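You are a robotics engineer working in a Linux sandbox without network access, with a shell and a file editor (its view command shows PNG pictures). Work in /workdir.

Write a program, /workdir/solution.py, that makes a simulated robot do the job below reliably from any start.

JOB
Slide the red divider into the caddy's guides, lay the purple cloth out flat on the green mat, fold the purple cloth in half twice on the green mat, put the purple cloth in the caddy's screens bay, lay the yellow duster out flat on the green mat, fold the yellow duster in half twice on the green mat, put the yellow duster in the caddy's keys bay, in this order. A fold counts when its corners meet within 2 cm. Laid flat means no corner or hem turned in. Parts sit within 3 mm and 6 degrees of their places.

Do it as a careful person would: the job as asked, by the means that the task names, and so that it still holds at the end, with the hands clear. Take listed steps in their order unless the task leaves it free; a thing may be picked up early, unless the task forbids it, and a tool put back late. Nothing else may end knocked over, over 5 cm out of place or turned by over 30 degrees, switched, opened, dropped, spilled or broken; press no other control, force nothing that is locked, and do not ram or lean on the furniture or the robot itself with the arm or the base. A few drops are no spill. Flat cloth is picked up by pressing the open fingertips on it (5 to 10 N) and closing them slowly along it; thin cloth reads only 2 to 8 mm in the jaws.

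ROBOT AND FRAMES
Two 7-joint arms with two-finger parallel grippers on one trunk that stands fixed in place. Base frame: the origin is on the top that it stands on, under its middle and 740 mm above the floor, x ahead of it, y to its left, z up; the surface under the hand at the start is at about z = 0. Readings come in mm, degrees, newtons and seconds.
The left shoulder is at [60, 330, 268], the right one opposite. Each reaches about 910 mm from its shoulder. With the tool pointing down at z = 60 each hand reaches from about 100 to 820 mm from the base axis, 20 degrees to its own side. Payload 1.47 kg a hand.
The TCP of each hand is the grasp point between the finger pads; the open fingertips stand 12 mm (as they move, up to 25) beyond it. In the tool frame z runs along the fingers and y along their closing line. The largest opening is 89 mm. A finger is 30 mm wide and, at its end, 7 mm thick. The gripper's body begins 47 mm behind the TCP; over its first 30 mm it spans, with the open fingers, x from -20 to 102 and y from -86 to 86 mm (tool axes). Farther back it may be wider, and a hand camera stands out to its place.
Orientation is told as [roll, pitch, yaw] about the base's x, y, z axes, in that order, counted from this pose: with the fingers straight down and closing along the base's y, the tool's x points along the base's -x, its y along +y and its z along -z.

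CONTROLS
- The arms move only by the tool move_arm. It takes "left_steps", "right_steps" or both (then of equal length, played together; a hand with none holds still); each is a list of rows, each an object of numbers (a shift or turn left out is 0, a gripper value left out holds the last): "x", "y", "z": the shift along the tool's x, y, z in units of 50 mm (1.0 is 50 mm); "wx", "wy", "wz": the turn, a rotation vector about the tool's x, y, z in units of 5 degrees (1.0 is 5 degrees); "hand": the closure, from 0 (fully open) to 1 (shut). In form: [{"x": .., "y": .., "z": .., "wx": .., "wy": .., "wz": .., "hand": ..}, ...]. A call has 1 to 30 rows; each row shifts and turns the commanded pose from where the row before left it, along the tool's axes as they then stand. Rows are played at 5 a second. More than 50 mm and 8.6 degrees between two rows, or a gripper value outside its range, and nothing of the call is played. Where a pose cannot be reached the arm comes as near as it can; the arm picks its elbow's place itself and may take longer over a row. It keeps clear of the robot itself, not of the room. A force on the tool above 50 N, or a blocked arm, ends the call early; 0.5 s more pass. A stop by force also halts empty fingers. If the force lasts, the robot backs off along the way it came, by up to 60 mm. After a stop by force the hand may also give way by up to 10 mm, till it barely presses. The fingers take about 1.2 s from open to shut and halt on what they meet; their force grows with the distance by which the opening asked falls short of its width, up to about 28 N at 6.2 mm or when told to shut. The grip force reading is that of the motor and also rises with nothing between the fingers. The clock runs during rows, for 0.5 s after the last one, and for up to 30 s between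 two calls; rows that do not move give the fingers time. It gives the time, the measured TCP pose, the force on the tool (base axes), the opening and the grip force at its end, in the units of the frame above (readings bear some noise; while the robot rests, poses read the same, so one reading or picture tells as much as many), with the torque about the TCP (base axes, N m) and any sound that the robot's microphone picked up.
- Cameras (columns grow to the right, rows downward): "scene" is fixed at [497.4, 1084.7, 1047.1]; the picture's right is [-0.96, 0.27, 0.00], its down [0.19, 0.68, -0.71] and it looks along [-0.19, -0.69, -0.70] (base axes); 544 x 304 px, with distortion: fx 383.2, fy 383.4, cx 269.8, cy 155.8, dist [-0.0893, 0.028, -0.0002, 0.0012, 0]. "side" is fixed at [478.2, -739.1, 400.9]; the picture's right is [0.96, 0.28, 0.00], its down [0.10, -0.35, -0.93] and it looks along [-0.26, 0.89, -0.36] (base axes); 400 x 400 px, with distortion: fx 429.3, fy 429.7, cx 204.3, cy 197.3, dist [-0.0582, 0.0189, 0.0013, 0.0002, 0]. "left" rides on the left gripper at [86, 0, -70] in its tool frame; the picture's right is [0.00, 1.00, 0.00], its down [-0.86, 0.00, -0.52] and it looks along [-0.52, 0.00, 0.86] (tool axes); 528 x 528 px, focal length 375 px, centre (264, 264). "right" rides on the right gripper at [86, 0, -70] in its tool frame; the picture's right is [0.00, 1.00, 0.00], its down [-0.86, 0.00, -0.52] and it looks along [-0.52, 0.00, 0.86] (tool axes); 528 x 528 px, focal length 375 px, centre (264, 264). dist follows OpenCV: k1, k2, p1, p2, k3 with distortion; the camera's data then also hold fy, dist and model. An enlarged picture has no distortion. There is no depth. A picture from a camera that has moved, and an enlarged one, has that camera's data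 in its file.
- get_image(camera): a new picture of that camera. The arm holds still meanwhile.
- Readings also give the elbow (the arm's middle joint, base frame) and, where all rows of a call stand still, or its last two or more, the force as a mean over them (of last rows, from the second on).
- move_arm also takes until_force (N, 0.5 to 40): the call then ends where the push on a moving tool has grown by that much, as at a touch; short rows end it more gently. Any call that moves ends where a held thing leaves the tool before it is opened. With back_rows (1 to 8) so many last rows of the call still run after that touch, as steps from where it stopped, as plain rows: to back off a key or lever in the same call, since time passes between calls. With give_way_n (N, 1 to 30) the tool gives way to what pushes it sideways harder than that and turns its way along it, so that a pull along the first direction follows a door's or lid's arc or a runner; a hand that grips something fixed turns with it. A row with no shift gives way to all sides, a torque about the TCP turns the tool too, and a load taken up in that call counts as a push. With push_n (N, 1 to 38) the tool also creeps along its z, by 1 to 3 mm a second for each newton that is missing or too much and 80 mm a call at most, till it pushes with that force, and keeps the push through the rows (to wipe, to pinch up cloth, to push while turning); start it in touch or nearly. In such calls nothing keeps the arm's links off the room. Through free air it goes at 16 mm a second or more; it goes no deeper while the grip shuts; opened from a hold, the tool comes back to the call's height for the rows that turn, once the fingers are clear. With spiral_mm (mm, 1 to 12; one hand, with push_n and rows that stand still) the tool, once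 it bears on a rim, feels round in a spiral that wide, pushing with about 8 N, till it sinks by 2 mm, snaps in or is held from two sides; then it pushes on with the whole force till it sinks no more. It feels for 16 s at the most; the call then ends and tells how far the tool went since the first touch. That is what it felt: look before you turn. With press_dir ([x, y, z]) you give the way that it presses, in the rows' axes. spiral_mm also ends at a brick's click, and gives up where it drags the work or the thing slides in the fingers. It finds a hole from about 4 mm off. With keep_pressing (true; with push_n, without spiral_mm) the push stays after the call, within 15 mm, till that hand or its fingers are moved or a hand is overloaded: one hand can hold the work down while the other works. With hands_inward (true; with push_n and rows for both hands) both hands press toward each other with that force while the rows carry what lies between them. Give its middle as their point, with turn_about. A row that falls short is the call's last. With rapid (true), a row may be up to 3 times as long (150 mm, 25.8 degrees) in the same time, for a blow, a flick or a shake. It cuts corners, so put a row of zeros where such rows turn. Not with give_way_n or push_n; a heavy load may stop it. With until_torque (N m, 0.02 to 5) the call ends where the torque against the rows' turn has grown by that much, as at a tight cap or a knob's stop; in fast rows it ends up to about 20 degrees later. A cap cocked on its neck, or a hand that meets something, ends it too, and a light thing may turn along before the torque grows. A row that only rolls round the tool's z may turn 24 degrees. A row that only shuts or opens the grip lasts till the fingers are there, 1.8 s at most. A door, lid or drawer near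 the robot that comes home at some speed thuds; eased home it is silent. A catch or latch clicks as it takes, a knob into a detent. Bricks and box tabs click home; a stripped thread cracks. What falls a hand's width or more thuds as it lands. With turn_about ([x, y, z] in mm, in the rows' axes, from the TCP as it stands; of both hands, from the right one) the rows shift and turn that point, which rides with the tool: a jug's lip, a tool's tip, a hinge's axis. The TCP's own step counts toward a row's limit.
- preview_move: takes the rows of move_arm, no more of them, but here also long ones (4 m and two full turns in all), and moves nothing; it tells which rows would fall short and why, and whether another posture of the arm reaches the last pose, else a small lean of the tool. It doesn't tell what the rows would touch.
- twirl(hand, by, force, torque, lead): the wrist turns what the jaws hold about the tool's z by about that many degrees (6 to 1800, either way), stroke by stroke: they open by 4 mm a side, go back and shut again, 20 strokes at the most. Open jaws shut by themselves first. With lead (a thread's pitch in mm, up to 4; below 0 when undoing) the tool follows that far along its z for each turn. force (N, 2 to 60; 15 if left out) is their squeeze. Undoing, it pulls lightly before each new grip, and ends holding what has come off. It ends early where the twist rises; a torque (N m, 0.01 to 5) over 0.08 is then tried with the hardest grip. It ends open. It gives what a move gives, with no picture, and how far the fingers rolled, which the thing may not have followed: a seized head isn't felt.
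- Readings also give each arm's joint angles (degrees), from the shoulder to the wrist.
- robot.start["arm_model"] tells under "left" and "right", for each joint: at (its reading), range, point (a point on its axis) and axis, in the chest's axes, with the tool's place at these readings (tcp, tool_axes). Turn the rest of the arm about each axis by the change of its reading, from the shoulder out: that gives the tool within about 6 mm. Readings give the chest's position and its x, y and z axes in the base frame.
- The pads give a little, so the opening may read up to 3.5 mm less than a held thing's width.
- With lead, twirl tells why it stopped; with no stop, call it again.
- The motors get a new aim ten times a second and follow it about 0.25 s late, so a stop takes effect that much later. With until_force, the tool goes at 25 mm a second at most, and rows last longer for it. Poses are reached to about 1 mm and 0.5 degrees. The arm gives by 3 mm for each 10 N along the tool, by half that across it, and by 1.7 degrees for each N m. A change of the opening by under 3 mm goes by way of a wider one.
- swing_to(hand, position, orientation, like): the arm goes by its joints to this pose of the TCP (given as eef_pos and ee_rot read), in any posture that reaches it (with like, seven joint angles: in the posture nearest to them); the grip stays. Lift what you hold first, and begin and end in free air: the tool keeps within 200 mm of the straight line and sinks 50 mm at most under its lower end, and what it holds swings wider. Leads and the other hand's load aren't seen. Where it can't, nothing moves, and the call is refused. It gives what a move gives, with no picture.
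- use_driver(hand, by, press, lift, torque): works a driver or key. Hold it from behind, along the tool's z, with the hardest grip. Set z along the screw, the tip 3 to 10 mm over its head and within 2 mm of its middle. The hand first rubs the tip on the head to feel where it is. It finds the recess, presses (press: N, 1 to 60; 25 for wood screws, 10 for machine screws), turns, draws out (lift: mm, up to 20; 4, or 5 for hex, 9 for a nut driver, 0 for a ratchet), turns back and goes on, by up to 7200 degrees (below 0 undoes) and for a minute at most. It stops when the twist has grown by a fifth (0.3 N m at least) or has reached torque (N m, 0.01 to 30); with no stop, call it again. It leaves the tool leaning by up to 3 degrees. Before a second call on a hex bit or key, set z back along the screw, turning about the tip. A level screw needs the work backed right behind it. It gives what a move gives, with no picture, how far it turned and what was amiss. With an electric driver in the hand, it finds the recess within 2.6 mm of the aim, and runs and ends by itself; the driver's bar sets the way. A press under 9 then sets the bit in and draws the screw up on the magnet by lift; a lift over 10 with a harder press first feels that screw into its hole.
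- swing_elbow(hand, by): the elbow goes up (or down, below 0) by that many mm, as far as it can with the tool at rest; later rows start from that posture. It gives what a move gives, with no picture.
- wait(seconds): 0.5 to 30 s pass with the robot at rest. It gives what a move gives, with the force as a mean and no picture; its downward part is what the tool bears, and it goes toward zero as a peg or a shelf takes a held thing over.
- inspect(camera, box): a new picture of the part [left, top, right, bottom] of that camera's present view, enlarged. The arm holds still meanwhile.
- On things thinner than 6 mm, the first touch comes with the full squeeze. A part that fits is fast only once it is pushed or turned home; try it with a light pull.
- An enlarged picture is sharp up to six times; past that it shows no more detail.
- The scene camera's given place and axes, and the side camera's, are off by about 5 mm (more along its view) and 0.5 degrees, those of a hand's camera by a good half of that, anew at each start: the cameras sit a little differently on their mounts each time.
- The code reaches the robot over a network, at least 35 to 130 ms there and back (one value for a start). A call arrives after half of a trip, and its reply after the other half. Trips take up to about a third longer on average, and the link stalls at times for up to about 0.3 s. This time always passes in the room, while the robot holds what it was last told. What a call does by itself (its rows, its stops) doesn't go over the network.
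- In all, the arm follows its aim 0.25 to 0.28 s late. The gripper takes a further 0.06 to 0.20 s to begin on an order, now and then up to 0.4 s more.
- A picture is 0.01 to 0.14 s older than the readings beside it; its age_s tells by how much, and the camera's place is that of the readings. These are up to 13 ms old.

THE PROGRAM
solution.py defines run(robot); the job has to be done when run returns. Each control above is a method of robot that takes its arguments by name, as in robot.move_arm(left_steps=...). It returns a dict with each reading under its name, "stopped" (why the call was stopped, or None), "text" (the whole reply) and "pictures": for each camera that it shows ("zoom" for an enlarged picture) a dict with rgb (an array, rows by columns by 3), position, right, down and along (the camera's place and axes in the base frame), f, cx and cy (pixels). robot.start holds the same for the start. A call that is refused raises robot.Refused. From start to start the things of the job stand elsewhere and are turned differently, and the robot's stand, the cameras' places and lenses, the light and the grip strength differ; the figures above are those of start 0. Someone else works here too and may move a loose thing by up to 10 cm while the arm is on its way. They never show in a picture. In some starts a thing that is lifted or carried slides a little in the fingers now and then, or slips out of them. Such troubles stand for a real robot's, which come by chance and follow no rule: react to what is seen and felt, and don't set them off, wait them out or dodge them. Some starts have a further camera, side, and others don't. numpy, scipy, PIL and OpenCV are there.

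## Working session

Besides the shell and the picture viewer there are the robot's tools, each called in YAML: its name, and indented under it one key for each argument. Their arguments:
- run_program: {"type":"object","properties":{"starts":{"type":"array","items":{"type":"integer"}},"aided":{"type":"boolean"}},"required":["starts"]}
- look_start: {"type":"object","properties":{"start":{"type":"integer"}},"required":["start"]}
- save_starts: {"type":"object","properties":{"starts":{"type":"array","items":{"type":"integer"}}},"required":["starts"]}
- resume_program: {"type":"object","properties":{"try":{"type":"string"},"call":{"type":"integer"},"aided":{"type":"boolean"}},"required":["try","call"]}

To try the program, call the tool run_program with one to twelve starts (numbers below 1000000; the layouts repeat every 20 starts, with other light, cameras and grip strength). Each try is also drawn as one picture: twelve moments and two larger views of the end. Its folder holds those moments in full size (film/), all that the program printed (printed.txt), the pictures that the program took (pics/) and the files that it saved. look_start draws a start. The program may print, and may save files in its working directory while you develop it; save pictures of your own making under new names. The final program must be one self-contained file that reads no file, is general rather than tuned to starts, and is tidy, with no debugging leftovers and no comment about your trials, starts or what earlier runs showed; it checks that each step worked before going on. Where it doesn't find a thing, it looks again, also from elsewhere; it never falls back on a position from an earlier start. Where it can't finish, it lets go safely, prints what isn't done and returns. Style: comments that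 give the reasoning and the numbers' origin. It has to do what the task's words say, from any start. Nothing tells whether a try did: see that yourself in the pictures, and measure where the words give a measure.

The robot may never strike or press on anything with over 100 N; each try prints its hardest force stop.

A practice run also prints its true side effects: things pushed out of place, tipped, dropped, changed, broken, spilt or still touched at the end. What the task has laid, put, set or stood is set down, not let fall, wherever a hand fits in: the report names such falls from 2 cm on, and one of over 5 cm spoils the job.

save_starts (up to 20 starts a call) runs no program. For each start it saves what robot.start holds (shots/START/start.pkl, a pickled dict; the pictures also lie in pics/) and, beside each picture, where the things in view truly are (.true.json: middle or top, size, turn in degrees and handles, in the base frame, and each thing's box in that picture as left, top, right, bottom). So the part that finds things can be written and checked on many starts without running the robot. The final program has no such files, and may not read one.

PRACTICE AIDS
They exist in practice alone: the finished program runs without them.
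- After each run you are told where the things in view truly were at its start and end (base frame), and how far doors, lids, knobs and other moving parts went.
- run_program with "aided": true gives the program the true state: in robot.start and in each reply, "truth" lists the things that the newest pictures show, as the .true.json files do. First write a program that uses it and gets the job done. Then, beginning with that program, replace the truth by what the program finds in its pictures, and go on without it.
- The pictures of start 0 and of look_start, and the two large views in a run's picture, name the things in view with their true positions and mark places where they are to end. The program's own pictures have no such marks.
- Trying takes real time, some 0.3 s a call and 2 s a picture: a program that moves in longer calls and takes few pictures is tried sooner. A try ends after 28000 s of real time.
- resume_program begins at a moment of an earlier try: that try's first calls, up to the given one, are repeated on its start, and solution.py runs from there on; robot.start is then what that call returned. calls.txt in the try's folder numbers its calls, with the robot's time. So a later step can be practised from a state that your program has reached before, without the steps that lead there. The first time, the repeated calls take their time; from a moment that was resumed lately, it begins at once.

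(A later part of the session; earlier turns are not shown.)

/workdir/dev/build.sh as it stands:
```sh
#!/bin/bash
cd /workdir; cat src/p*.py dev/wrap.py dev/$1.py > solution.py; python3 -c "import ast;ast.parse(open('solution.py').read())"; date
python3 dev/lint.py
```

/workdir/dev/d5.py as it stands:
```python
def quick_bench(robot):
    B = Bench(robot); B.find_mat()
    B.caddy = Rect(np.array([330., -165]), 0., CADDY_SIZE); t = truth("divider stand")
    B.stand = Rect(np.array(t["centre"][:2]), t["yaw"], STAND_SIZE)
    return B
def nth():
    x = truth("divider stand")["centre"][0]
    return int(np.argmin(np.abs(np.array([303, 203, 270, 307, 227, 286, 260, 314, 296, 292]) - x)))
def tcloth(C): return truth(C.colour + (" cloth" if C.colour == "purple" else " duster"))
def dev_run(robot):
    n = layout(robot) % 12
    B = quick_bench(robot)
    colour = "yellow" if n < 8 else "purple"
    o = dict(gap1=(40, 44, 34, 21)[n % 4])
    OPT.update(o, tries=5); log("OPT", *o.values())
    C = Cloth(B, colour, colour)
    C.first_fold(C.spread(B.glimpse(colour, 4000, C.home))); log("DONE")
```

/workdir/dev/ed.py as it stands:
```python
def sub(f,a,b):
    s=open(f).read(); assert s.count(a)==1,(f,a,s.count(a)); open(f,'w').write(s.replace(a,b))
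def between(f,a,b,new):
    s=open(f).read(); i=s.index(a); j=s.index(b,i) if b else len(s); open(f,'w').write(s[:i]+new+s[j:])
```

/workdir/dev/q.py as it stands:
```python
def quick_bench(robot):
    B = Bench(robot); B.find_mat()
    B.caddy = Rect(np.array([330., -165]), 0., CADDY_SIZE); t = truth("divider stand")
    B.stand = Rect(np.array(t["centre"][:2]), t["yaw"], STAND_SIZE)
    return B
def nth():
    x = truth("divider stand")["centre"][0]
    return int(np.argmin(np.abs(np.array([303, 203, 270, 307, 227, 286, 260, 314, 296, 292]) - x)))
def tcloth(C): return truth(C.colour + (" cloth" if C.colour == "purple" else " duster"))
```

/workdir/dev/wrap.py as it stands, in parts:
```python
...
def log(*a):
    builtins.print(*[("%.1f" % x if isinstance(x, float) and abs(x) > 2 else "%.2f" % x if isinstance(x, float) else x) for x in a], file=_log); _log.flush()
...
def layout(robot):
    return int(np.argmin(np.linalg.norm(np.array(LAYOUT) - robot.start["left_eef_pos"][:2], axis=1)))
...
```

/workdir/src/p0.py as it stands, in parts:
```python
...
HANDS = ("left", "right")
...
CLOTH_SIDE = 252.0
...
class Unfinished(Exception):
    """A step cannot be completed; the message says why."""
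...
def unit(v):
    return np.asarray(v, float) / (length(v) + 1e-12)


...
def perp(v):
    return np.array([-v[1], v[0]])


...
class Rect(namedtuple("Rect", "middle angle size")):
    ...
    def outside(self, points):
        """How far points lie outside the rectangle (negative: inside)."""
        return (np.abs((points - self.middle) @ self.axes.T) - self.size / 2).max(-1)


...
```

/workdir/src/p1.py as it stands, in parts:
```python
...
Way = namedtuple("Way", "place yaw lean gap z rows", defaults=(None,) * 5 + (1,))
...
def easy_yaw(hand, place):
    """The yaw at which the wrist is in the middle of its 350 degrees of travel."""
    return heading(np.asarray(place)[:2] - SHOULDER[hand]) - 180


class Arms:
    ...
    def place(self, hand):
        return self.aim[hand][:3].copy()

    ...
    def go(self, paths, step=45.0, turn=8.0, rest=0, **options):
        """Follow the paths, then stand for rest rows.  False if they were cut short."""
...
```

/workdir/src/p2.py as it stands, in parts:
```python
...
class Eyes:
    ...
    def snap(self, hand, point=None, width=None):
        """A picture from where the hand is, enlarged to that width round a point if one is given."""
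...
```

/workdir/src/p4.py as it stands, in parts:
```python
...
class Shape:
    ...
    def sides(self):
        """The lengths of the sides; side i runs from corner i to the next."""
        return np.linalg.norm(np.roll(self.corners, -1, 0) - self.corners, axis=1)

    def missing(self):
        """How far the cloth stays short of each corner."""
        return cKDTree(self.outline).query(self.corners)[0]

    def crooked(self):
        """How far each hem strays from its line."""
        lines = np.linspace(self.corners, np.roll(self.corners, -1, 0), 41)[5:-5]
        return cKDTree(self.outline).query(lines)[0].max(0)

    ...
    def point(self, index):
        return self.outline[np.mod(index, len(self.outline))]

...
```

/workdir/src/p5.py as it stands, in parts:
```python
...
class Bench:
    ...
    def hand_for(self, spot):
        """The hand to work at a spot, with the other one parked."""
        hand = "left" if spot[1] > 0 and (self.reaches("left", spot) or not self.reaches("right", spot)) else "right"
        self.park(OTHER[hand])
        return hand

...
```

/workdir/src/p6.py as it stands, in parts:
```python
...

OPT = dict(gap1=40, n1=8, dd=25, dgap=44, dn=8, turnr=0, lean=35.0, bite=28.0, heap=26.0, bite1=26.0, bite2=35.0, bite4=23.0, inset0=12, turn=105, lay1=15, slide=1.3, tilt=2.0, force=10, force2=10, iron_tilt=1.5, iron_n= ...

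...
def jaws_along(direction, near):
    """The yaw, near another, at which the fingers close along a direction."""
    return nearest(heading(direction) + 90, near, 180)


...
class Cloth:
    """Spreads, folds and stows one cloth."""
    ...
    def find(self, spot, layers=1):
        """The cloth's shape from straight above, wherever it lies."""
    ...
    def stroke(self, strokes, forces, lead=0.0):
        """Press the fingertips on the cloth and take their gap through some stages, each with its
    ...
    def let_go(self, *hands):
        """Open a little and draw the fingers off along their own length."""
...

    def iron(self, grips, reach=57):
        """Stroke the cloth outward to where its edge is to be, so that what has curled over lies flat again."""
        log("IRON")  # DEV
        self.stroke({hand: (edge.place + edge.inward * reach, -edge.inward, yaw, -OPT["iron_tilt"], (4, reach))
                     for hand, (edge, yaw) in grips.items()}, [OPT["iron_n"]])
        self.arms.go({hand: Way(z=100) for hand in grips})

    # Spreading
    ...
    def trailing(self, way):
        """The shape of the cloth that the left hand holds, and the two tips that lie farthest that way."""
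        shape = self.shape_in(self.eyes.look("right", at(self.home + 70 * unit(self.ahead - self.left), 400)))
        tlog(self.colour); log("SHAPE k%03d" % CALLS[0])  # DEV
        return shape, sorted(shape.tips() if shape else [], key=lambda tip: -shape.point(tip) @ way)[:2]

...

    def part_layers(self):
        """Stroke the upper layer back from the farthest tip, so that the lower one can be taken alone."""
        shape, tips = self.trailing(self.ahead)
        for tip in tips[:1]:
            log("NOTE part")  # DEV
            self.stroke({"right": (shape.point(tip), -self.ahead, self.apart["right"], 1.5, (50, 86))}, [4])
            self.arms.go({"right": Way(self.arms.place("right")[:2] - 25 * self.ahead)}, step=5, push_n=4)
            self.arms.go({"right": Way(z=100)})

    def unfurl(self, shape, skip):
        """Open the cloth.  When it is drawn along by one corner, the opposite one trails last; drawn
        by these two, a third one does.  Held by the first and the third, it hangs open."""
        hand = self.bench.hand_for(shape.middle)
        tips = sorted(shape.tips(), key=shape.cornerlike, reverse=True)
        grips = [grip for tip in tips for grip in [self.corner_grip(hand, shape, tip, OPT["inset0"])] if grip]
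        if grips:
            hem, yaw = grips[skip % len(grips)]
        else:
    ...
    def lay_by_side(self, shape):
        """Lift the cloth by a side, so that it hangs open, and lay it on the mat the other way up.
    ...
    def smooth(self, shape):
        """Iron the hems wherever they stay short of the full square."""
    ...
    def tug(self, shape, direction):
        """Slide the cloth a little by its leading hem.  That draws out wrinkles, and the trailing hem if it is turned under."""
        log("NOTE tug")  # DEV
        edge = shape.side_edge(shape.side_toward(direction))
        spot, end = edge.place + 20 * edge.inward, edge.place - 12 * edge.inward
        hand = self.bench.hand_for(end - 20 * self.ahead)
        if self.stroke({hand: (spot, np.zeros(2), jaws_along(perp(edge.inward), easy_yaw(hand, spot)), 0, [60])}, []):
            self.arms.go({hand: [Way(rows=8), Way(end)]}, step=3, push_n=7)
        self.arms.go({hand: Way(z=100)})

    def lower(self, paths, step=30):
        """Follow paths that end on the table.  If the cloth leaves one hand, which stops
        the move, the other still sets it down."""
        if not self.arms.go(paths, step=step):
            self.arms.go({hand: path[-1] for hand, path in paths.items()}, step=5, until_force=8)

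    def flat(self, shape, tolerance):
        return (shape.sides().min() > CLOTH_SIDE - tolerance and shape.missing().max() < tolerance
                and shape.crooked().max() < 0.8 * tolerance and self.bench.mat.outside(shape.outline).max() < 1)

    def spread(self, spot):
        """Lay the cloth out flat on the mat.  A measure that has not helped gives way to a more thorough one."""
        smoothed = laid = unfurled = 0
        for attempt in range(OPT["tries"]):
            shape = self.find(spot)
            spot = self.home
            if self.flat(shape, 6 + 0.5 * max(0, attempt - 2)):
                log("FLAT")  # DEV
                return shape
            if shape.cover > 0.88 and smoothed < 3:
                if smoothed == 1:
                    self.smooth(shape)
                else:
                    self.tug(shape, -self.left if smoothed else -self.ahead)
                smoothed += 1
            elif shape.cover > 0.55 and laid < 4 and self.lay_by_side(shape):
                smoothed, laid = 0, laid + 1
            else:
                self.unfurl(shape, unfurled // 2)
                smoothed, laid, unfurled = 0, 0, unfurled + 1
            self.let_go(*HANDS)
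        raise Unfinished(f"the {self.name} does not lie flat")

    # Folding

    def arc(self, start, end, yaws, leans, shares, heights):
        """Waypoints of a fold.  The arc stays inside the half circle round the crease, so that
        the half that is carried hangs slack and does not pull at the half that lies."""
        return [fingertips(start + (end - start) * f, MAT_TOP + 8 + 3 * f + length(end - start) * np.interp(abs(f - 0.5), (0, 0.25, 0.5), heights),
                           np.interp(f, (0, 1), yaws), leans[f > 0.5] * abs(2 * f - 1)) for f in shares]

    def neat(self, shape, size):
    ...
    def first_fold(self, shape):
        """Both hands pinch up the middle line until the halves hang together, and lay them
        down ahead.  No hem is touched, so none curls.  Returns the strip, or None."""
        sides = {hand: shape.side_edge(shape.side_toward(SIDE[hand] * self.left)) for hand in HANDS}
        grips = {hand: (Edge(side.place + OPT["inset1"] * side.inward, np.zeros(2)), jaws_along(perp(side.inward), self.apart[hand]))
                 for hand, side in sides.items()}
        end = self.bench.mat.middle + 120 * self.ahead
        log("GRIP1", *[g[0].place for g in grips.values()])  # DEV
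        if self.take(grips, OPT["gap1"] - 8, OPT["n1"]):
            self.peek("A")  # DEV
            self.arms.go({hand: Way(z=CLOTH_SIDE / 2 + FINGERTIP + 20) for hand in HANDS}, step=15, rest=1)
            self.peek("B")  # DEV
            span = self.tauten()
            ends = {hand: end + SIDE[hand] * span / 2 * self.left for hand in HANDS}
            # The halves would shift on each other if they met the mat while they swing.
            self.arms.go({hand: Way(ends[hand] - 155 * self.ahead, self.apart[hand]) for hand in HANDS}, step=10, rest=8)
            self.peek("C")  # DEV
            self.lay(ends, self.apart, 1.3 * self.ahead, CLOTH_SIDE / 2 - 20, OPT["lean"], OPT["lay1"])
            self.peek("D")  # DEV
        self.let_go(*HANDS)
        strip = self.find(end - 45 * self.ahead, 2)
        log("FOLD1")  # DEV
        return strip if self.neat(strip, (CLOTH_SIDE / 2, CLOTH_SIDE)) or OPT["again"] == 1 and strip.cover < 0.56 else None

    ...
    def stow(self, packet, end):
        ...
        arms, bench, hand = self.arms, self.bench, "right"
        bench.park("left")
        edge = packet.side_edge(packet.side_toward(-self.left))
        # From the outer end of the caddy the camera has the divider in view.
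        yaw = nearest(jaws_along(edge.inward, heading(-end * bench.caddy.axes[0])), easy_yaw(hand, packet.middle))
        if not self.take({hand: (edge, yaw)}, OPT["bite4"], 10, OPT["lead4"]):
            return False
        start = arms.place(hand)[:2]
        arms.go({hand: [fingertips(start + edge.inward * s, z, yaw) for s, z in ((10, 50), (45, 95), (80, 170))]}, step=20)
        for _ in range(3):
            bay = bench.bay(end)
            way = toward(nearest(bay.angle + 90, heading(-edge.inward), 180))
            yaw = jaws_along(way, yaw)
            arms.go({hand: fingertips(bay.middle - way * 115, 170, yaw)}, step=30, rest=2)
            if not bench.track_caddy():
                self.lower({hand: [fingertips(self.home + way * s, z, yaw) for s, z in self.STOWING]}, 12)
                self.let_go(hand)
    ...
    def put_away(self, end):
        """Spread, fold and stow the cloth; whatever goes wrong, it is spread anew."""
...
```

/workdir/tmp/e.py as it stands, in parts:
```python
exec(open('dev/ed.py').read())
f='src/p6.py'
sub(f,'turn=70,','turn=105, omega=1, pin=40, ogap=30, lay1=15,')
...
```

```bash
cd /workdir && python3 - <<'E'
exec(open('dev/ed.py').read())
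f='src/p6.py'
sub(f,'OPT = dict(gap1=40,','OPT = dict(pn=5, pd=50, pin=45, pal=72, gap1=31,')
sub(f,'past=12,','past=14,')
between(f,'    def part_layers(self','    def unfurl(self','''    def part_layers(self):
        """Slide the upper layer back from the farthest tip, so that the lower one can be taken alone.
        It is turned about the left hand, since a hem that is pushed lengthwise puckers."""
        shape, tips = self.trailing(self.ahead)
        for tip in tips[:1]:
            log("NOTE part")  # DEV
            along = unit(self.arms.place("left")[:2] - shape.point(tip))
            self.slide("right", shape.point(tip) + OPT["pal"] * along + OPT["pin"] * perp(along), OPT["pd"] * perp(along), OPT["pn"], self.apart["right"])

''')
between(f,'        spot, end = edge.place + 20 * edge.inward','    def lower(self','''        self.slide(self.bench.hand_for(edge.place - 12 * edge.inward - 20 * self.ahead), edge.place + 20 * edge.inward, -32 * edge.inward, 7)

''')
sub(f,'''    def iron(self, grips''','''    def slide(self, hand, spot, shift, force, liking=None, gap=60):
        """Press both fingertips on the topmost layer and move it."""
        if self.stroke({hand: (spot, np.zeros(2), jaws_along(perp(shift), liking or easy_yaw(hand, spot)), 0, [gap])}, []):
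            self.arms.go({hand: [Way(rows=8), Way(spot + shift)]}, step=3, push_n=force)
        self.rise(hand)

    def rise(self, *hands):
        """Lift hands off the cloth.  The robot may take that for the loss of a thing and stop, so it is told twice."""
        if not self.arms.go({hand: Way(z=100) for hand in hands}):
            self.arms.go({hand: Way(z=100) for hand in hands})

    def iron(self, grips''')
sub(f,'''        self.arms.go({hand: Way(z=100) for hand in grips})
''','''        self.rise(*grips)
''')
between(f,'    def flat(self','    # Folding','''    def flat(self, shape, tolerance):
        return shape.sides().min() > CLOTH_SIDE - 4 - tolerance and max(*shape.missing(), *shape.crooked()) < tolerance

    def spread(self, spot):
        """Lay the cloth out flat on the mat.  A measure that has not helped gives way to a more thorough one."""
        smoothed = laid = unfurled = 0
        for attempt in range(OPT["tries"]):
            shape = self.find(spot)
            spot = self.home
            if self.flat(shape, (4, 6.5, 8 + attempt / 6)[smoothed]):
                if self.bench.mat.outside(shape.outline).max() < 0:
                    log("FLAT")  # DEV
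                    return shape
                self.tug(shape, self.bench.mat.middle - shape.middle)
            elif shape.cover > 0.88 and smoothed < 2:
                if smoothed:
                    self.smooth(shape)
                else:
                    self.tug(shape, -self.ahead)
                smoothed += 1
            elif shape.cover > 0.55 and laid < 4 and self.lay_by_side(shape):
                smoothed, laid = 0, laid + 1
            else:
                self.unfurl(shape, unfurled // 2)
                smoothed, laid, unfurled = 0, 0, unfurled + 1
            self.let_go(*HANDS)
        raise Unfinished(f"the {self.name} does not lie flat")

''')
sub(f,'end = self.bench.mat.middle + 120 * self.ahead','end = self.bench.mat.middle + 108 * self.ahead - 22 * self.left')
sub(f,'((10, 50), (45, 95), (80, 170))','((10, 50), (40, 95), (60, 170))')
E
cat > dev/b7.py <<'E'
def dev_run(robot):
    n = layout(robot) % 12
    B = quick_bench(robot); B.track_caddy = lambda: B.eyes.snap("right")
    colour, end = ("yellow", 1) if n < 7 else ("purple", -1)
    o = dict(pn=(4, 7)[n % 2], lead4=(2, 8)[n // 2 % 2])
    OPT.update(o, tries=6); log("OPT", *o.values())
    Cloth(B, colour, colour).put_away(end); log("DONE")
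E
cat dev/q.py dev/b7.py > dev/d5.py; dev/build.sh d5; grep -E "^(TAKE|TRAIL)" runs/062_start4/log.txt | head -6 | cut -c1-150; grep -h -A9 "^TRAIL" runs/062_*/log.txt | grep TAKE | tr '\n' ' ' | sed "s/TAKE//g; s/{'right'://g"
```

```text
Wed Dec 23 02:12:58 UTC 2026
attr? from_matrix 466
attr? from_matrix 185
unused ['nth', 'tcloth']
opt {'arc', 'taut', 'flip', 'tilt', 'smfirst'}
TAKE 26.0 {'left': 2.5}
TRAIL (Edge(place=array([353.5,  63.4]), inward=array([0., 0.])), np.float64(-273.2687084850884))
TAKE 36 {'right': 8.5}
TAKE 44 {'right': 8.4}
TAKE 39 {'right': 7.7}
TAKE 26.0 {'left': 1.7}
 36  9.2}  26.0  2.1}  36  1.8}  26.0  1.6}  36  8.2}  26.0  2.0}  36  2.4}  26.0  2.0}  36  1.3}  26.0  1.5}  36  2.0}  26.0  1.6}  36  2.3}  26.0  1.5}  36  8.5}  36  2.2}  26.0  1.7}  36  2.0}  26.0  2.2}  36  1.7}  26.0  1.6}  36  1.4}  26.0  2.2}  36  1.6}  26.0  8.6}  36  1.6}  26.0  1.9}  36  1.8}  26.0  2.4} 
```

```bash
cd /workdir && wc -l src/* solution.py && cat dev/b7.py && cat dev/q.py
```

```text
   111 src/p0.py
   126 src/p1.py
   148 src/p2.py
    84 src/p3.py
   111 src/p4.py
   264 src/p5.py
   495 src/p6.py
    17 src/p7.py
  1418 solution.py
  2774 total
def dev_run(robot):
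    n = layout(robot) % 12
    B = quick_bench(robot); B.track_caddy = lambda: B.eyes.snap("right")
    colour, end = ("yellow", 1) if n < 7 else ("purple", -1)
    o = dict(pn=(4, 7)[n % 2], lead4=(2, 8)[n // 2 % 2])
    OPT.update(o, tries=6); log("OPT", *o.values())
    Cloth(B, colour, colour).put_away(end); log("DONE")
def quick_bench(robot):
    B = Bench(robot); B.find_mat()
    B.caddy = Rect(np.array([330., -165]), 0., CADDY_SIZE); t = truth("divider stand")
    B.stand = Rect(np.array(t["centre"][:2]), t["yaw"], STAND_SIZE)
    return B
def nth():
    x = truth("divider stand")["centre"][0]
    return int(np.argmin(np.abs(np.array([303, 203, 270, 307, 227, 286, 260, 314, 296, 292]) - x)))
def tcloth(C): return truth(C.colour + (" cloth" if C.colour == "purple" else " duster"))
```

```bash
cd /workdir && cat src/p6*.py
```

```text
# ------------------------------------------------------------------- a cloth

OPT = dict(pn=5, pd=50, pin=45, pal=72, gap1=31, n1=8, dd=25, dgap=44, dn=8, turnr=0, lean=35.0, bite=28.0, heap=26.0, bite1=26.0, bite2=35.0, bite4=23.0, inset0=12, turn=105, lay1=15, slide=1.3, tilt=2.0, force=10, force2=10, iron_tilt=1.5, iron_n=5, irons=(0.25, 0.06, 0.44), flap=27, past=14, inset1=22, taut=1, flip=0, smfirst=1, grip2=48, lead=4, lead4=2, irons2=(0.5, 0.12, 0.88), lean2=35, arc=(0.37, 0.24, 0), arc2=(0.46, 0.34, 0), tries=7, again=1, peek=1)  # DEV


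def fingertips(xy, z, yaw, lean=UPRIGHT, gap=None, rows=1):
    """The waypoint that puts the fingertips, not the TCP, at a place."""
    return Way(at(xy, z) - tool_axes(yaw, lean)[:, 2] * FINGERTIP, yaw, lean, gap, None, rows)


def jaws_along(direction, near):
    """The yaw, near another, at which the fingers close along a direction."""
    return nearest(heading(direction) + 90, near, 180)


def clearance(grips):
    """The room between the two hands; grips maps each to (spot, yaw).  Seen from above, a hand
    lies within 55 mm of its axis, its two knuckles and a point toward its camera."""
    cores = [spot + np.array([[0, 0], [0, 31], [0, -31], [-72, 0]]) @ [toward(yaw), toward(yaw + 90)]
             for spot, yaw in grips.values()]
    return cKDTree(cores[0]).query(cores[1])[0].min() - 2 * 55


def within_travel(hand, spot, yaw):
    return np.clip(yaw, easy_yaw(hand, spot) - 166, easy_yaw(hand, spot) + 166)


class Cloth:
    """Spreads, folds and stows one cloth."""

    INSET = 22  # from a corner to the middle of a finger, which is 30 mm wide
    # Laying hanging cloth down: (distance before the end, height) as shares of its
    # length.  The hands run ahead of the slack, so the cloth is always drawn straight.
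    LAYING = ((1.12, 1.04), (0.92, 0.84), (0.68, 0.65), (0.4, 0.39), (0.16, 0.13), (0.0, 0.0))
    # Drawing the packet over the rim: (distance past the bay's middle, height) of the fingertips.
    STOWING = ((-112, 130), (-60, 95), (-20, 60), (14, 42), (38, 14))

    def __init__(self, bench, colour, name):
        self.bench, self.arms, self.eyes = bench, bench.arms, bench.eyes
        self.colour, self.name = colour, name
        self.ahead, self.left = bench.mat.axes
        self.home = bench.mat.middle + 31 * self.ahead - 24 * self.left
        self.apart = {hand: heading(self.ahead) - 180 + 90 * SIDE[hand] for hand in HANDS}  # yaws with the cameras outward
        self.bite = {}
        self.last_seen = None

    # Seeing

    def shape_in(self, picture, layers=1):
        z = MAT_TOP + 1 + CLOTH_LAYER * layers
        blobs = picture.blobs(self.colour, z, 4000)
        return Shape(picture, blobs[0], z) if blobs else None

    def find(self, spot, layers=1):
        """The cloth's shape from straight above, wherever it lies."""
        def from_above(spot):
            hand = self.bench.hand_for(spot)
            self.eyes.go_to(hand, at(spot, 430), nearest(self.bench.mat.angle, easy_yaw(hand, spot), 90))
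            return self.shape_in(self.eyes.snap(hand, at(spot, 0), 440 if layers < 4 else 260), layers)

        for place in self.bench.sightings(self.colour, 4000, spot):
            for _ in range(3):
                shape = from_above(place)
                if shape is None:
                    break
                if shape.whole and length(shape.middle - place) < 80:
                    tlog(self.colour)  # DEV
                    log("SHAPE k%03d cover" % CALLS[0], shape.cover, "corners", shape.corners.round().astype(int).tolist(), "sides", shape.sides(), "missing", shape.missing(), "crooked", shape.crooked())  # DEV
                    self.last_seen = shape.middle
                    return shape
                place = shape.middle
        raise Unfinished(f"the {self.name} is not to be seen")

    def peek(self, mark, hand="left"):  # DEV
        if OPT["peek"]: self.eyes.snap(hand); tlog(self.colour); log("AT", mark, "k%03d" % CALLS[0])  # DEV

    # Working with the fingertips

    def approach(self, hand, spot, yaw, lean, gap):
        """The way to a spot on the table, ending just over it."""
        height = max(self.arms.place(hand)[2] - FINGERTIP, 75)
        return [Way(z=height + FINGERTIP), fingertips(spot, min(height, 110), yaw, lean, gap),
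                fingertips(spot, 18, yaw, lean, gap, 3)]

    def stroke(self, strokes, forces, lead=0.0):
        """Press the fingertips on the cloth and take their gap through some stages, each with its
        force.  strokes maps a hand to (pin, outward, yaw, tilt, gaps): the inner finger stays at
        pin and holds the cloth, the outer one moves.  tilt lowers the outer finger by that angle."""
        arms = self.arms
        if not arms.go({hand: self.approach(hand, pin + out * gaps[0] / 2, yaw, out * tilt, gaps[0])
                        for hand, (pin, out, yaw, tilt, gaps) in strokes.items()}, rest=1):
            return False
        arms.go({hand: fingertips(pin + out * gaps[0] / 2, 7, yaw, out * tilt, rows=3)
                 for hand, (pin, out, yaw, tilt, gaps) in strokes.items()})
        for stage, force in enumerate(forces):
            paths = {}
            for hand, (_, out, _, _, gaps) in strokes.items():
                first, last = gaps[stage:stage + 2]
                start = arms.place(hand)[:2] - out * lead * (stage == 0)
                # Steps of under 3 mm would make the fingers open first.
                paths[hand] = [Way(rows=1 if stage else 6)] + [
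                    Way(start + out * (gap - first) / 2, gap=gap)
                    for gap in np.linspace(first, last, int(abs(last - first) / 4) + 1)[1:]]
            arms.go(paths, push_n=force)
        return True

    def holds(self, *hands):
        """One layer reads 1.2 mm or more, empty jaws 0.5 mm or less, the caddy's wall over 12."""
        return all(0.7 < self.arms.gap(hand) < 12 for hand in hands)

    def take(self, grips, bite, force, lead=0.0, tilt=2.0):
        """Pinch up hems; grips maps a hand to (edge, yaw).  The outer finger rides on the
        mat and pushes the edge, with all its layers, into a loop between the pads."""
        arms = self.arms
        # Cloth that lies crosswise props the jaws open, and then they hold the outer layer alone.
        for depth, thickest in ((bite, 6), (bite + 8, 6), (bite + 3, 12)):
            if not self.stroke({hand: (edge.place + edge.inward * depth, -edge.inward, yaw, tilt, (depth + 8, depth / 2, 0))
                                for hand, (edge, yaw) in grips.items()}, (force, 6), lead):
                break
            arms.go({hand: Way(arms.place(hand) + at(2 * edge.inward, 12), gap=0) for hand, (edge, _) in grips.items()}, step=7, rest=1)
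            self.bite.update(dict.fromkeys(grips, depth))
            log("TAKE", depth, {h: arms.gap(h) for h in grips})  # DEV
            grips = {hand: grip for hand, grip in grips.items() if not self.holds(hand) or arms.gap(hand) > thickest}
            if not grips:
                return True
            self.let_go(*grips)
        return False

    def let_go(self, *hands):
        """Open a little and draw the fingers off along their own length."""
        arms = self.arms
        paths = {}
        for hand in hands:
            back = arms.place(hand) - 45 * tool_axes(arms.yaw(hand), arms.aim[hand][4:])[:, 2]
            paths[hand] = [Way(gap=arms.gap(hand) + 12), Way(back, rows=3), Way(z=max(back[2], 110))]
        arms.go(paths)

    def slide(self, hand, spot, shift, force, liking=None, gap=60):
        """Press both fingertips on the topmost layer and move it."""
        if self.stroke({hand: (spot, np.zeros(2), jaws_along(perp(shift), liking or easy_yaw(hand, spot)), 0, [gap])}, []):
            self.arms.go({hand: [Way(rows=8), Way(spot + shift)]}, step=3, push_n=force)
        self.rise(hand)

    def rise(self, *hands):
        """Lift hands off the cloth.  The robot may take that for the loss of a thing and stop, so it is told twice."""
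        if not self.arms.go({hand: Way(z=100) for hand in hands}):
            self.arms.go({hand: Way(z=100) for hand in hands})

    def iron(self, grips, reach=57):
        """Stroke the cloth outward to where its edge is to be, so that what has curled over lies flat again."""
        log("IRON")  # DEV
        self.stroke({hand: (edge.place + edge.inward * reach, -edge.inward, yaw, -OPT["iron_tilt"], (4, reach))
                     for hand, (edge, yaw) in grips.items()}, [OPT["iron_n"]])
        self.rise(*grips)

    # Spreading

    def lay(self, ends, yaws, way, drop, lean=0.0, step=30):
        """Lay hanging cloth down along a direction, so that the fingertips come to these ends."""
        self.lower({hand: [fingertips(spot, MAT_TOP + 9 + drop * z, within_travel(hand, spot, yaws[hand]),
                                      self.ahead * np.interp(e, (0, 0.92), (lean, 12 * max(0, way @ self.ahead))))
                           for e, z in self.LAYING for spot in [end - drop * e * way]] for hand, end in ends.items()}, step)
        return self.holds(*ends)

    def stretch(self, over, across, yaws):
        """Lift the cloth with both hands over a spot and pull it taut along a direction.  Returns their distance."""
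        arms = self.arms
        places = [arms.place(hand)[:2] for hand in HANDS]
        middle, slack = np.mean(places, 0), length(places[0] - places[1]) - 3
        swing = nearest(heading(places[0] - places[1]) - heading(across), 0)
        arms.go({hand: [Way(at(middle + (over - middle) * f + SIDE[hand] * slack / 2 * toward(heading(across) + swing * (1 - f)),
                               100 + 220 * min(1, 1.5 * f)), np.interp(f, (0, 1), (arms.yaw(hand), yaws[hand])), UPRIGHT)
                        for f in np.linspace(0, 1, 5)] for hand in HANDS}, step=40, rest=1)
        return self.tauten()

    def tauten(self):
        """Move the hands apart until the cloth between them pulls.  Returns their distance, less the overrun."""
        arms = self.arms
        middle = (arms.place("left") + arms.place("right")) / 2
        if self.holds(*HANDS):
            arms.go({hand: Way(middle + 170 * unit(arms.place(hand) - middle)) for hand in HANDS}, step=3, until_force=2)
        log("SPAN", length(arms.place("left") - arms.place("right")) - 5, arms.gap("left"), arms.gap("right"))  # DEV
        return min(length(arms.place("left") - arms.place("right")) - 5, 310)

    def draw_out(self, hand, yaw):
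        """Let the cloth hang free from one hand and draw it across the mat, to the near left."""
        way = toward(heading(self.left) + 35)
        end = self.home + 45 * self.left + 150 * way
        start = end - 380 * way
        self.arms.go({hand: [Way(z=100), Way(at((self.arms.place(hand)[:2] + self.home) / 2, 380)),
                             Way(at(start, 420), within_travel(hand, start, yaw), UPRIGHT)]}, step=35, rest=4)
        return self.holds(hand) and self.lay({hand: end}, {hand: yaw}, 1.1 * way, 310)

    def ridge_grip(self, hand, shape, tip, liking=None):
        """The grip (place, yaw) that pinches a ridge along the line that halves a tip, or None."""
        inward = unit(sum(unit(shape.point(tip + way * 30) - shape.point(tip + way * 4)) for way in (1, -1)))
        place = shape.point(tip) + OPT["dd"] * inward
        yaw = nearest(heading(inward), liking or easy_yaw(hand, place))
        if liking and abs(yaw - liking) > 110:
            yaw = nearest(yaw, liking, 180)
        yaw = within_travel(hand, place, yaw)
        hands = {hand: (place, yaw), None: (self.arms.place(OTHER[hand])[:2], self.arms.yaw(OTHER[hand]))}
        if clearance(hands) > 15 and self.bench.free(place) and self.bench.reaches(hand, place):
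            return Edge(place, np.zeros(2)), yaw

    def corner_grip(self, hand, shape, tip, inset, liking=None):
        """The grip (hem, yaw) at a tip, or None.  The camera is to stand off beyond the tip:
        then the hem runs toward the other hand without a twist when the cloth is stretched."""
        grips = []
        for way in (1, -1):
            hem = shape.hem(tip, way, inset)
            straight = wanted = nearest(heading(hem.inward) - 90 * way, liking or easy_yaw(hand, hem.place))
            if liking and abs(wanted - liking) > 110:
                wanted = nearest(wanted, liking, 180)
            yaw = within_travel(hand, hem.place, wanted)
            hands = {hand: (hem.place + 30 * hem.inward, yaw), None: (self.arms.place(OTHER[hand])[:2], self.arms.yaw(OTHER[hand]))}
            if clearance(hands) > 15 and self.bench.free(hem.place) and self.bench.reaches(hand, hem.place):
                cost = (abs(straight - liking) / 3 if liking else 15 * way) + abs(yaw - wanted) - min(shape.straight(tip, way), 48)
                grips.append((cost, hem, yaw))
        return min(grips, key=lambda grip: grip[0])[1:] if grips else None

    def trailing(self, way):
        """The shape of the cloth that the left hand holds, and the two tips that lie farthest that way."""
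        shape = self.shape_in(self.eyes.look("right", at(self.home + 70 * unit(self.ahead - self.left), 400)))
        tlog(self.colour); log("SHAPE k%03d" % CALLS[0])  # DEV
        return shape, sorted(shape.tips() if shape else [], key=lambda tip: -shape.point(tip) @ way)[:2]

    def take_trailing(self, way, ridge):
        shape, tips = self.trailing(way)
        for tip in tips:
            liking = nearest(heading(self.arms.place("left")[:2] - shape.point(tip)), self.apart["right"])
            grip = self.ridge_grip("right", shape, tip, liking) if ridge else self.corner_grip("right", shape, tip, OPT["inset0"], liking)
            log("TRAIL", grip)  # DEV
            if grip:
                return self.take({"right": grip}, *((OPT["dgap"] - 8, OPT["dn"]) if ridge else (OPT["bite1"], OPT["force"])))
        return False

    def part_layers(self):
        """Slide the upper layer back from the farthest tip, so that the lower one can be taken alone.
        It is turned about the left hand, since a hem that is pushed lengthwise puckers."""
        shape, tips = self.trailing(self.ahead)
        for tip in tips[:1]:
            log("NOTE part")  # DEV
            along = unit(self.arms.place("left")[:2] - shape.point(tip))
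            self.slide("right", shape.point(tip) + OPT["pal"] * along + OPT["pin"] * perp(along), OPT["pd"] * perp(along), OPT["pn"], self.apart["right"])

    def unfurl(self, shape, skip):
        """Open the cloth.  When it is drawn along by one corner, the opposite one trails last; drawn
        by these two, a third one does.  Held by the first and the third, it hangs open."""
        hand = self.bench.hand_for(shape.middle)
        tips = sorted(shape.tips(), key=shape.cornerlike, reverse=True)
        grips = [grip for tip in tips for grip in [self.corner_grip(hand, shape, tip, OPT["inset0"])] if grip]
        if grips:
            hem, yaw = grips[skip % len(grips)]
        else:
            hem = self.bench.free_spot(shape)
            yaw = jaws_along(hem.inward, easy_yaw(hand, hem.place))
        log("DRAG", hem, yaw)  # DEV
        if not (self.take({hand: (hem, yaw)}, OPT["heap"], OPT["force"]) and self.draw_out(hand, self.apart[hand])
                and hand == "left" and self.take_trailing(0.5 * self.ahead - self.left, ridge=True)):
            return
        span = self.stretch(self.home + 40 * self.ahead, self.left, self.apart)
        if span > CLOTH_SIDE:
            end = self.home - 60 * self.ahead + 22 * self.left
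            if not self.lay({h: end + SIDE[h] * span / 2 * self.left for h in HANDS}, self.apart, -OPT["slide"] * self.ahead, 185):
                return
            self.let_go("right")
            self.part_layers()
            if not self.take_trailing(self.ahead, ridge=False):
                return
            span = self.stretch(self.home, self.left, self.apart)
        # The left hand holds the upper layer's hem; turning it outward, as far as there is room, swings that layer open.
        yaws = {hand: self.apart[hand] - SIDE[hand] * np.interp(span, (150, 195), (0, turn)) for hand, turn in zip(HANDS, (OPT["turn"], OPT["turnr"]))}
        span = self.stretch(self.home, self.left, yaws)
        end = self.home + 110 * self.ahead
        self.lay({h: end + SIDE[h] * span / 2 * self.left for h in HANDS}, yaws, self.ahead, 235)

    def side_plans(self, shape):
        """Grips of both hands at the ends of a bare side, their yaws once it runs across and how
        far they are off its middle; the best come first."""
        plans = []
        for (flaw, first, last), inward in itertools.product(shape.bare_sides(), (None, *HANDS)):
            ends = {"left": (first, 1), "right": (last, -1)}
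            normal = unit(perp(shape.point(last) - shape.point(first)))
            swing = nearest(heading(normal) - heading(self.ahead), 0)
            insets = {hand: next((inset for inset in range(self.INSET, 60, 6) if self.bench.reaches(hand, shape.hem(*end, inset).place + 10 * normal)), 60)
                      for hand, end in ends.items()}
            # The cameras are best turned away from each other, but the wrists' travel may forbid it.
            yaws = {hand: yaw - 180 * SIDE[hand] * (hand == inward) for hand, yaw in self.apart.items()}
            grips = {hand: (Edge(shape.hem(*end, insets[hand]).place, normal), yaws[hand] + swing) for hand, end in ends.items()}
            if (abs(swing) < 105 and clearance({hand: (hem.place, yaw) for hand, (hem, yaw) in grips.items()}) > 14
                    and all(yaw == within_travel(hand, hem.place, yaw) and self.bench.free(hem.place) for hand, (hem, yaw) in grips.items())):
                cost = flaw + abs(swing + 20) / 8 + 4 * bool(inward) + sum(insets.values()) / 2
                plans.append((cost, grips, yaws, (insets["right"] - insets["left"]) / 2))
        return [plan[1:] for plan in sorted(plans, key=lambda plan: plan[0])[:5]]

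    def lay_by_side(self, shape):
        """Lift the cloth by a side, so that it hangs open, and lay it on the mat the other way up.
        False if no side can be taken."""
        for grips, yaws, aside in self.side_plans(shape):
            if self.arms.can({hand: self.approach(hand, hem.place + 10 * hem.inward, yaw, UPRIGHT, 36)
                              for hand, (hem, yaw) in grips.items()}):
                log("PLAN", {h: (g[0].place.round().tolist(), round(g[1])) for h, g in grips.items()}, aside)  # DEV
                if self.take(grips, OPT["bite"], OPT["force"]):
                    break
                self.let_go(*HANDS)
        else:
            return False
        span = self.stretch(self.home, self.left, yaws)
        far = self.home + CLOTH_SIDE / 2 * self.ahead
        if self.lay({hand: far - OPT["flap"] * self.ahead + (aside + SIDE[hand] * span / 2) * self.left
                     for hand in HANDS}, yaws, self.ahead, CLOTH_SIDE - 20, OPT["lean"]):
            self.let_go(*HANDS)
            self.iron_hem(Edge(far, -self.ahead))
        return True

    def iron_hem(self, middle):
        """Iron a whole hem with both hands; a part that is left standing would pull the rest up again."""
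        for first in OPT["irons"]:
            self.iron({hand: (middle._replace(place=middle.place + perp(middle.inward) * CLOTH_SIDE * (share - 0.5)),
                              jaws_along(middle.inward, self.apart[hand])) for hand, share in zip(HANDS, (first, first + 0.5))})

    def smooth(self, shape):
        """Iron the hems wherever they stay short of the full square."""
        square = Rect.around(shape.outline)
        corners = square._replace(size=np.maximum(square.size - 4, CLOTH_SIDE - 4)).corners
        edges = [Edge(a + (b - a) * share, unit(perp(b - a))) for a, b in zip(corners, np.roll(corners, -1, 0))
                 for share in np.linspace(0.06, 0.94, 7)]
        lacks = [length(shape.point(shape.index(edge.place)) - edge.place) for edge in edges]
        log("LACKS", np.array(lacks).round())  # DEV
        for lack, edge in sorted(zip(lacks, edges), key=lambda pair: -pair[0])[:4]:
            if lack > 5:
                hand = self.bench.hand_for(edge.place + 20 * edge.inward)
                self.iron({hand: (edge, jaws_along(edge.inward, easy_yaw(hand, edge.place)))})

    def tug(self, shape, direction):
        """Slide the cloth a little by its leading hem.  That draws out wrinkles, and the trailing hem if it is turned under."""
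        log("NOTE tug")  # DEV
        edge = shape.side_edge(shape.side_toward(direction))
        self.slide(self.bench.hand_for(edge.place - 12 * edge.inward - 20 * self.ahead), edge.place + 20 * edge.inward, -32 * edge.inward, 7)

    def lower(self, paths, step=30):
        """Follow paths that end on the table.  If the cloth leaves one hand, which stops
        the move, the other still sets it down."""
        if not self.arms.go(paths, step=step):
            self.arms.go({hand: path[-1] for hand, path in paths.items()}, step=5, until_force=8)

    def flat(self, shape, tolerance):
        return shape.sides().min() > CLOTH_SIDE - 4 - tolerance and max(*shape.missing(), *shape.crooked()) < tolerance

    def spread(self, spot):
        """Lay the cloth out flat on the mat.  A measure that has not helped gives way to a more thorough one."""
        smoothed = laid = unfurled = 0
        for attempt in range(OPT["tries"]):
            shape = self.find(spot)
            spot = self.home
            if self.flat(shape, (4, 6.5, 8 + attempt / 6)[smoothed]):
                if self.bench.mat.outside(shape.outline).max() < 0:
                    log("FLAT")  # DEV
                    return shape
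                self.tug(shape, self.bench.mat.middle - shape.middle)
            elif shape.cover > 0.88 and smoothed < 2:
                if smoothed:
                    self.smooth(shape)
                else:
                    self.tug(shape, -self.ahead)
                smoothed += 1
            elif shape.cover > 0.55 and laid < 4 and self.lay_by_side(shape):
                smoothed, laid = 0, laid + 1
            else:
                self.unfurl(shape, unfurled // 2)
                smoothed, laid, unfurled = 0, 0, unfurled + 1
            self.let_go(*HANDS)
        raise Unfinished(f"the {self.name} does not lie flat")

    # Folding

    def arc(self, start, end, yaws, leans, shares, heights):
        """Waypoints of a fold.  The arc stays inside the half circle round the crease, so that
        the half that is carried hangs slack and does not pull at the half that lies."""
        return [fingertips(start + (end - start) * f, MAT_TOP + 8 + 3 * f + length(end - start) * np.interp(abs(f - 0.5), (0, 0.25, 0.5), heights),
                           np.interp(f, (0, 1), yaws), leans[f > 0.5] * abs(2 * f - 1)) for f in shares]

    def neat(self, shape, size):
        """Whether the outline is a clean rectangle of that size.  A corner that misses its fellow by
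        2 cm makes it 2 cm longer along the crease or 1 cm wider across it, or leaves a hem crooked."""
        excess = np.sort(shape.sides()) - np.repeat(size, 2)
        log("NEAT", excess, shape.missing().max(), shape.crooked().max())  # DEV
        return (-12 < excess.min() and np.all(excess < np.repeat(size, 2) * 0.025 + 5.5)
                and shape.missing().max() < 12 and shape.crooked().max() < 7)

    def first_fold(self, shape):
        """Both hands pinch up the middle line until the halves hang together, and lay them
        down ahead.  No hem is touched, so none curls.  Returns the strip, or None."""
        sides = {hand: shape.side_edge(shape.side_toward(SIDE[hand] * self.left)) for hand in HANDS}
        grips = {hand: (Edge(side.place + OPT["inset1"] * side.inward, np.zeros(2)), jaws_along(perp(side.inward), self.apart[hand]))
                 for hand, side in sides.items()}
        end = self.bench.mat.middle + 108 * self.ahead - 22 * self.left
        log("GRIP1", *[g[0].place for g in grips.values()])  # DEV
        if self.take(grips, OPT["gap1"] - 8, OPT["n1"]):
            self.peek("A")  # DEV
            self.arms.go({hand: Way(z=CLOTH_SIDE / 2 + FINGERTIP + 20) for hand in HANDS}, step=15, rest=1)
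            self.peek("B")  # DEV
            span = self.tauten()
            ends = {hand: end + SIDE[hand] * span / 2 * self.left for hand in HANDS}
            # The halves would shift on each other if they met the mat while they swing.
            self.arms.go({hand: Way(ends[hand] - 155 * self.ahead, self.apart[hand]) for hand in HANDS}, step=10, rest=8)
            self.peek("C")  # DEV
            self.lay(ends, self.apart, 1.3 * self.ahead, CLOTH_SIDE / 2 - 20, OPT["lean"], OPT["lay1"])
            self.peek("D")  # DEV
        self.let_go(*HANDS)
        strip = self.find(end - 45 * self.ahead, 2)
        log("FOLD1")  # DEV
        return strip if self.neat(strip, (CLOTH_SIDE / 2, CLOTH_SIDE)) or OPT["again"] == 1 and strip.cover < 0.56 else None

    def second_fold(self, strip):
        """The left hand carries the strip's right end over to its left end.  Two hands have no room
        there; it holds near the middle, and the cloth is stiff enough for the corners to follow.
        Returns the packet, or None."""
        arms, hand = self.arms, "left"
        self.bench.park("right")
        end = strip.side_toward(-self.left)
        share = OPT["grip2"] / 126
        hem, goal = strip.side_edge(end, share), strip.side_edge(end + 2, 1 - share)
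        yaw = jaws_along(hem.inward, easy_yaw(hand, strip.middle))
        if not self.take({hand: (hem, yaw)}, OPT["bite2"], OPT["force2"], OPT["lead"]):
            return None
        if OPT["peek"]: self.eyes.snap(hand, arms.place(hand) - (0, 0, 20), 150); tlog(self.colour); log("JAWS k%03d" % CALLS[0])  # DEV
        self.lower({hand: self.arc(arms.place(hand)[:2], goal.place + goal.inward * (self.bite[hand] + 8),
                                   (yaw, jaws_along(goal.inward, yaw)), (np.zeros(2), -goal.inward * OPT["lean2"]), (0.25, 0.5, 0.75, 1), OPT["arc2"])}, 18)
        held = self.holds(hand)
        # It is set down short of its goal.  The end lacks twice what the new crease lies off the strip's middle.
        seen = held and self.shape_in(self.eyes.look("right", at(strip.middle, 360)), 4)
        if seen:
            beyond, aside = ((seen.outline - strip.corners.mean(0)) @ np.array([goal.inward, perp(goal.inward)]).T).T
            crease = beyond[(np.abs(aside) < 50) & (np.abs(beyond) < 30)]
            lack = 2 * np.median(crease) + OPT["past"] if len(crease) else 0
            tlog(self.colour); log("NOTE lack%.0f" % lack)  # DEV
            arms.go({hand: Way(arms.place(hand)[:2] - max(lack, 0) * goal.inward)}, step=4, rest=1)
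            self.bench.park("right")
        self.let_go(hand)
        if held:
            if OPT["peek"]: self.find(strip.middle + CLOTH_SIDE / 4 * self.left, 4); log("PEEK2")  # DEV
            for share in OPT["irons2"]:
                self.iron({hand: (strip.side_edge(end + 2, share), yaw)}, self.bite[hand] + 21)
        packet = self.find(strip.middle + CLOTH_SIDE / 4 * self.left, 4)
        log("FOLD2")  # DEV
        return packet if self.neat(packet, (CLOTH_SIDE / 2, CLOTH_SIDE / 2)) or OPT["again"] == 1 and packet.cover < 0.33 else None

    # Stowing

    def stow(self, packet, end):
        """Take the packet by its thick fold, where no layer can fall open, and draw it over the rim
        into the bay at that end of the caddy, which makes all its layers trail the same way."""
        arms, bench, hand = self.arms, self.bench, "right"
        bench.park("left")
        edge = packet.side_edge(packet.side_toward(-self.left))
        # From the outer end of the caddy the camera has the divider in view.
        yaw = nearest(jaws_along(edge.inward, heading(-end * bench.caddy.axes[0])), easy_yaw(hand, packet.middle))
        if not self.take({hand: (edge, yaw)}, OPT["bite4"], 10, OPT["lead4"]):
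            return False
        start = arms.place(hand)[:2]
        arms.go({hand: [fingertips(start + edge.inward * s, z, yaw) for s, z in ((10, 50), (40, 95), (60, 170))]}, step=20)
        for _ in range(3):
            bay = bench.bay(end)
            way = toward(nearest(bay.angle + 90, heading(-edge.inward), 180))
            yaw = jaws_along(way, yaw)
            arms.go({hand: fingertips(bay.middle - way * 115, 170, yaw)}, step=30, rest=2)
            if not bench.track_caddy():
                self.lower({hand: [fingertips(self.home + way * s, z, yaw) for s, z in self.STOWING]}, 12)
                self.let_go(hand)
                raise Unfinished("the caddy is not to be seen")
            tlog(self.colour); log("HANG")  # DEV
            if length(bench.bay(end).corners - bay.corners) < 16:
                break
        bay = bench.bay(end)
        if self.holds(hand):
            self.lower({hand: [fingertips(bay.middle + way * s, z, yaw) for s, z in self.STOWING]}, 12)
        self.let_go(hand)
        packet = self.find(bay.middle, 4)
        log("STOWED", bay.outside(packet.outline).max())  # DEV
        return OPT["again"] == 1 or bay.outside(packet.outline).max() < 0 and packet.sides().max() < CLOTH_SIDE / 2 + 16 and packet.cover > 0.21

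    def put_away(self, end):
        """Spread, fold and stow the cloth; whatever goes wrong, it is spread anew."""
        spot = self.bench.glimpse(self.colour, 4000, self.home)
        for _ in range(OPT["again"]):
            strip = self.first_fold(self.spread(spot))
            packet = strip and self.second_fold(strip)
            if packet and self.stow(packet, end):
                return
            spot = self.last_seen
            log("AGAIN")  # DEV
        raise Unfinished(f"the {self.name} does not stay folded")
```

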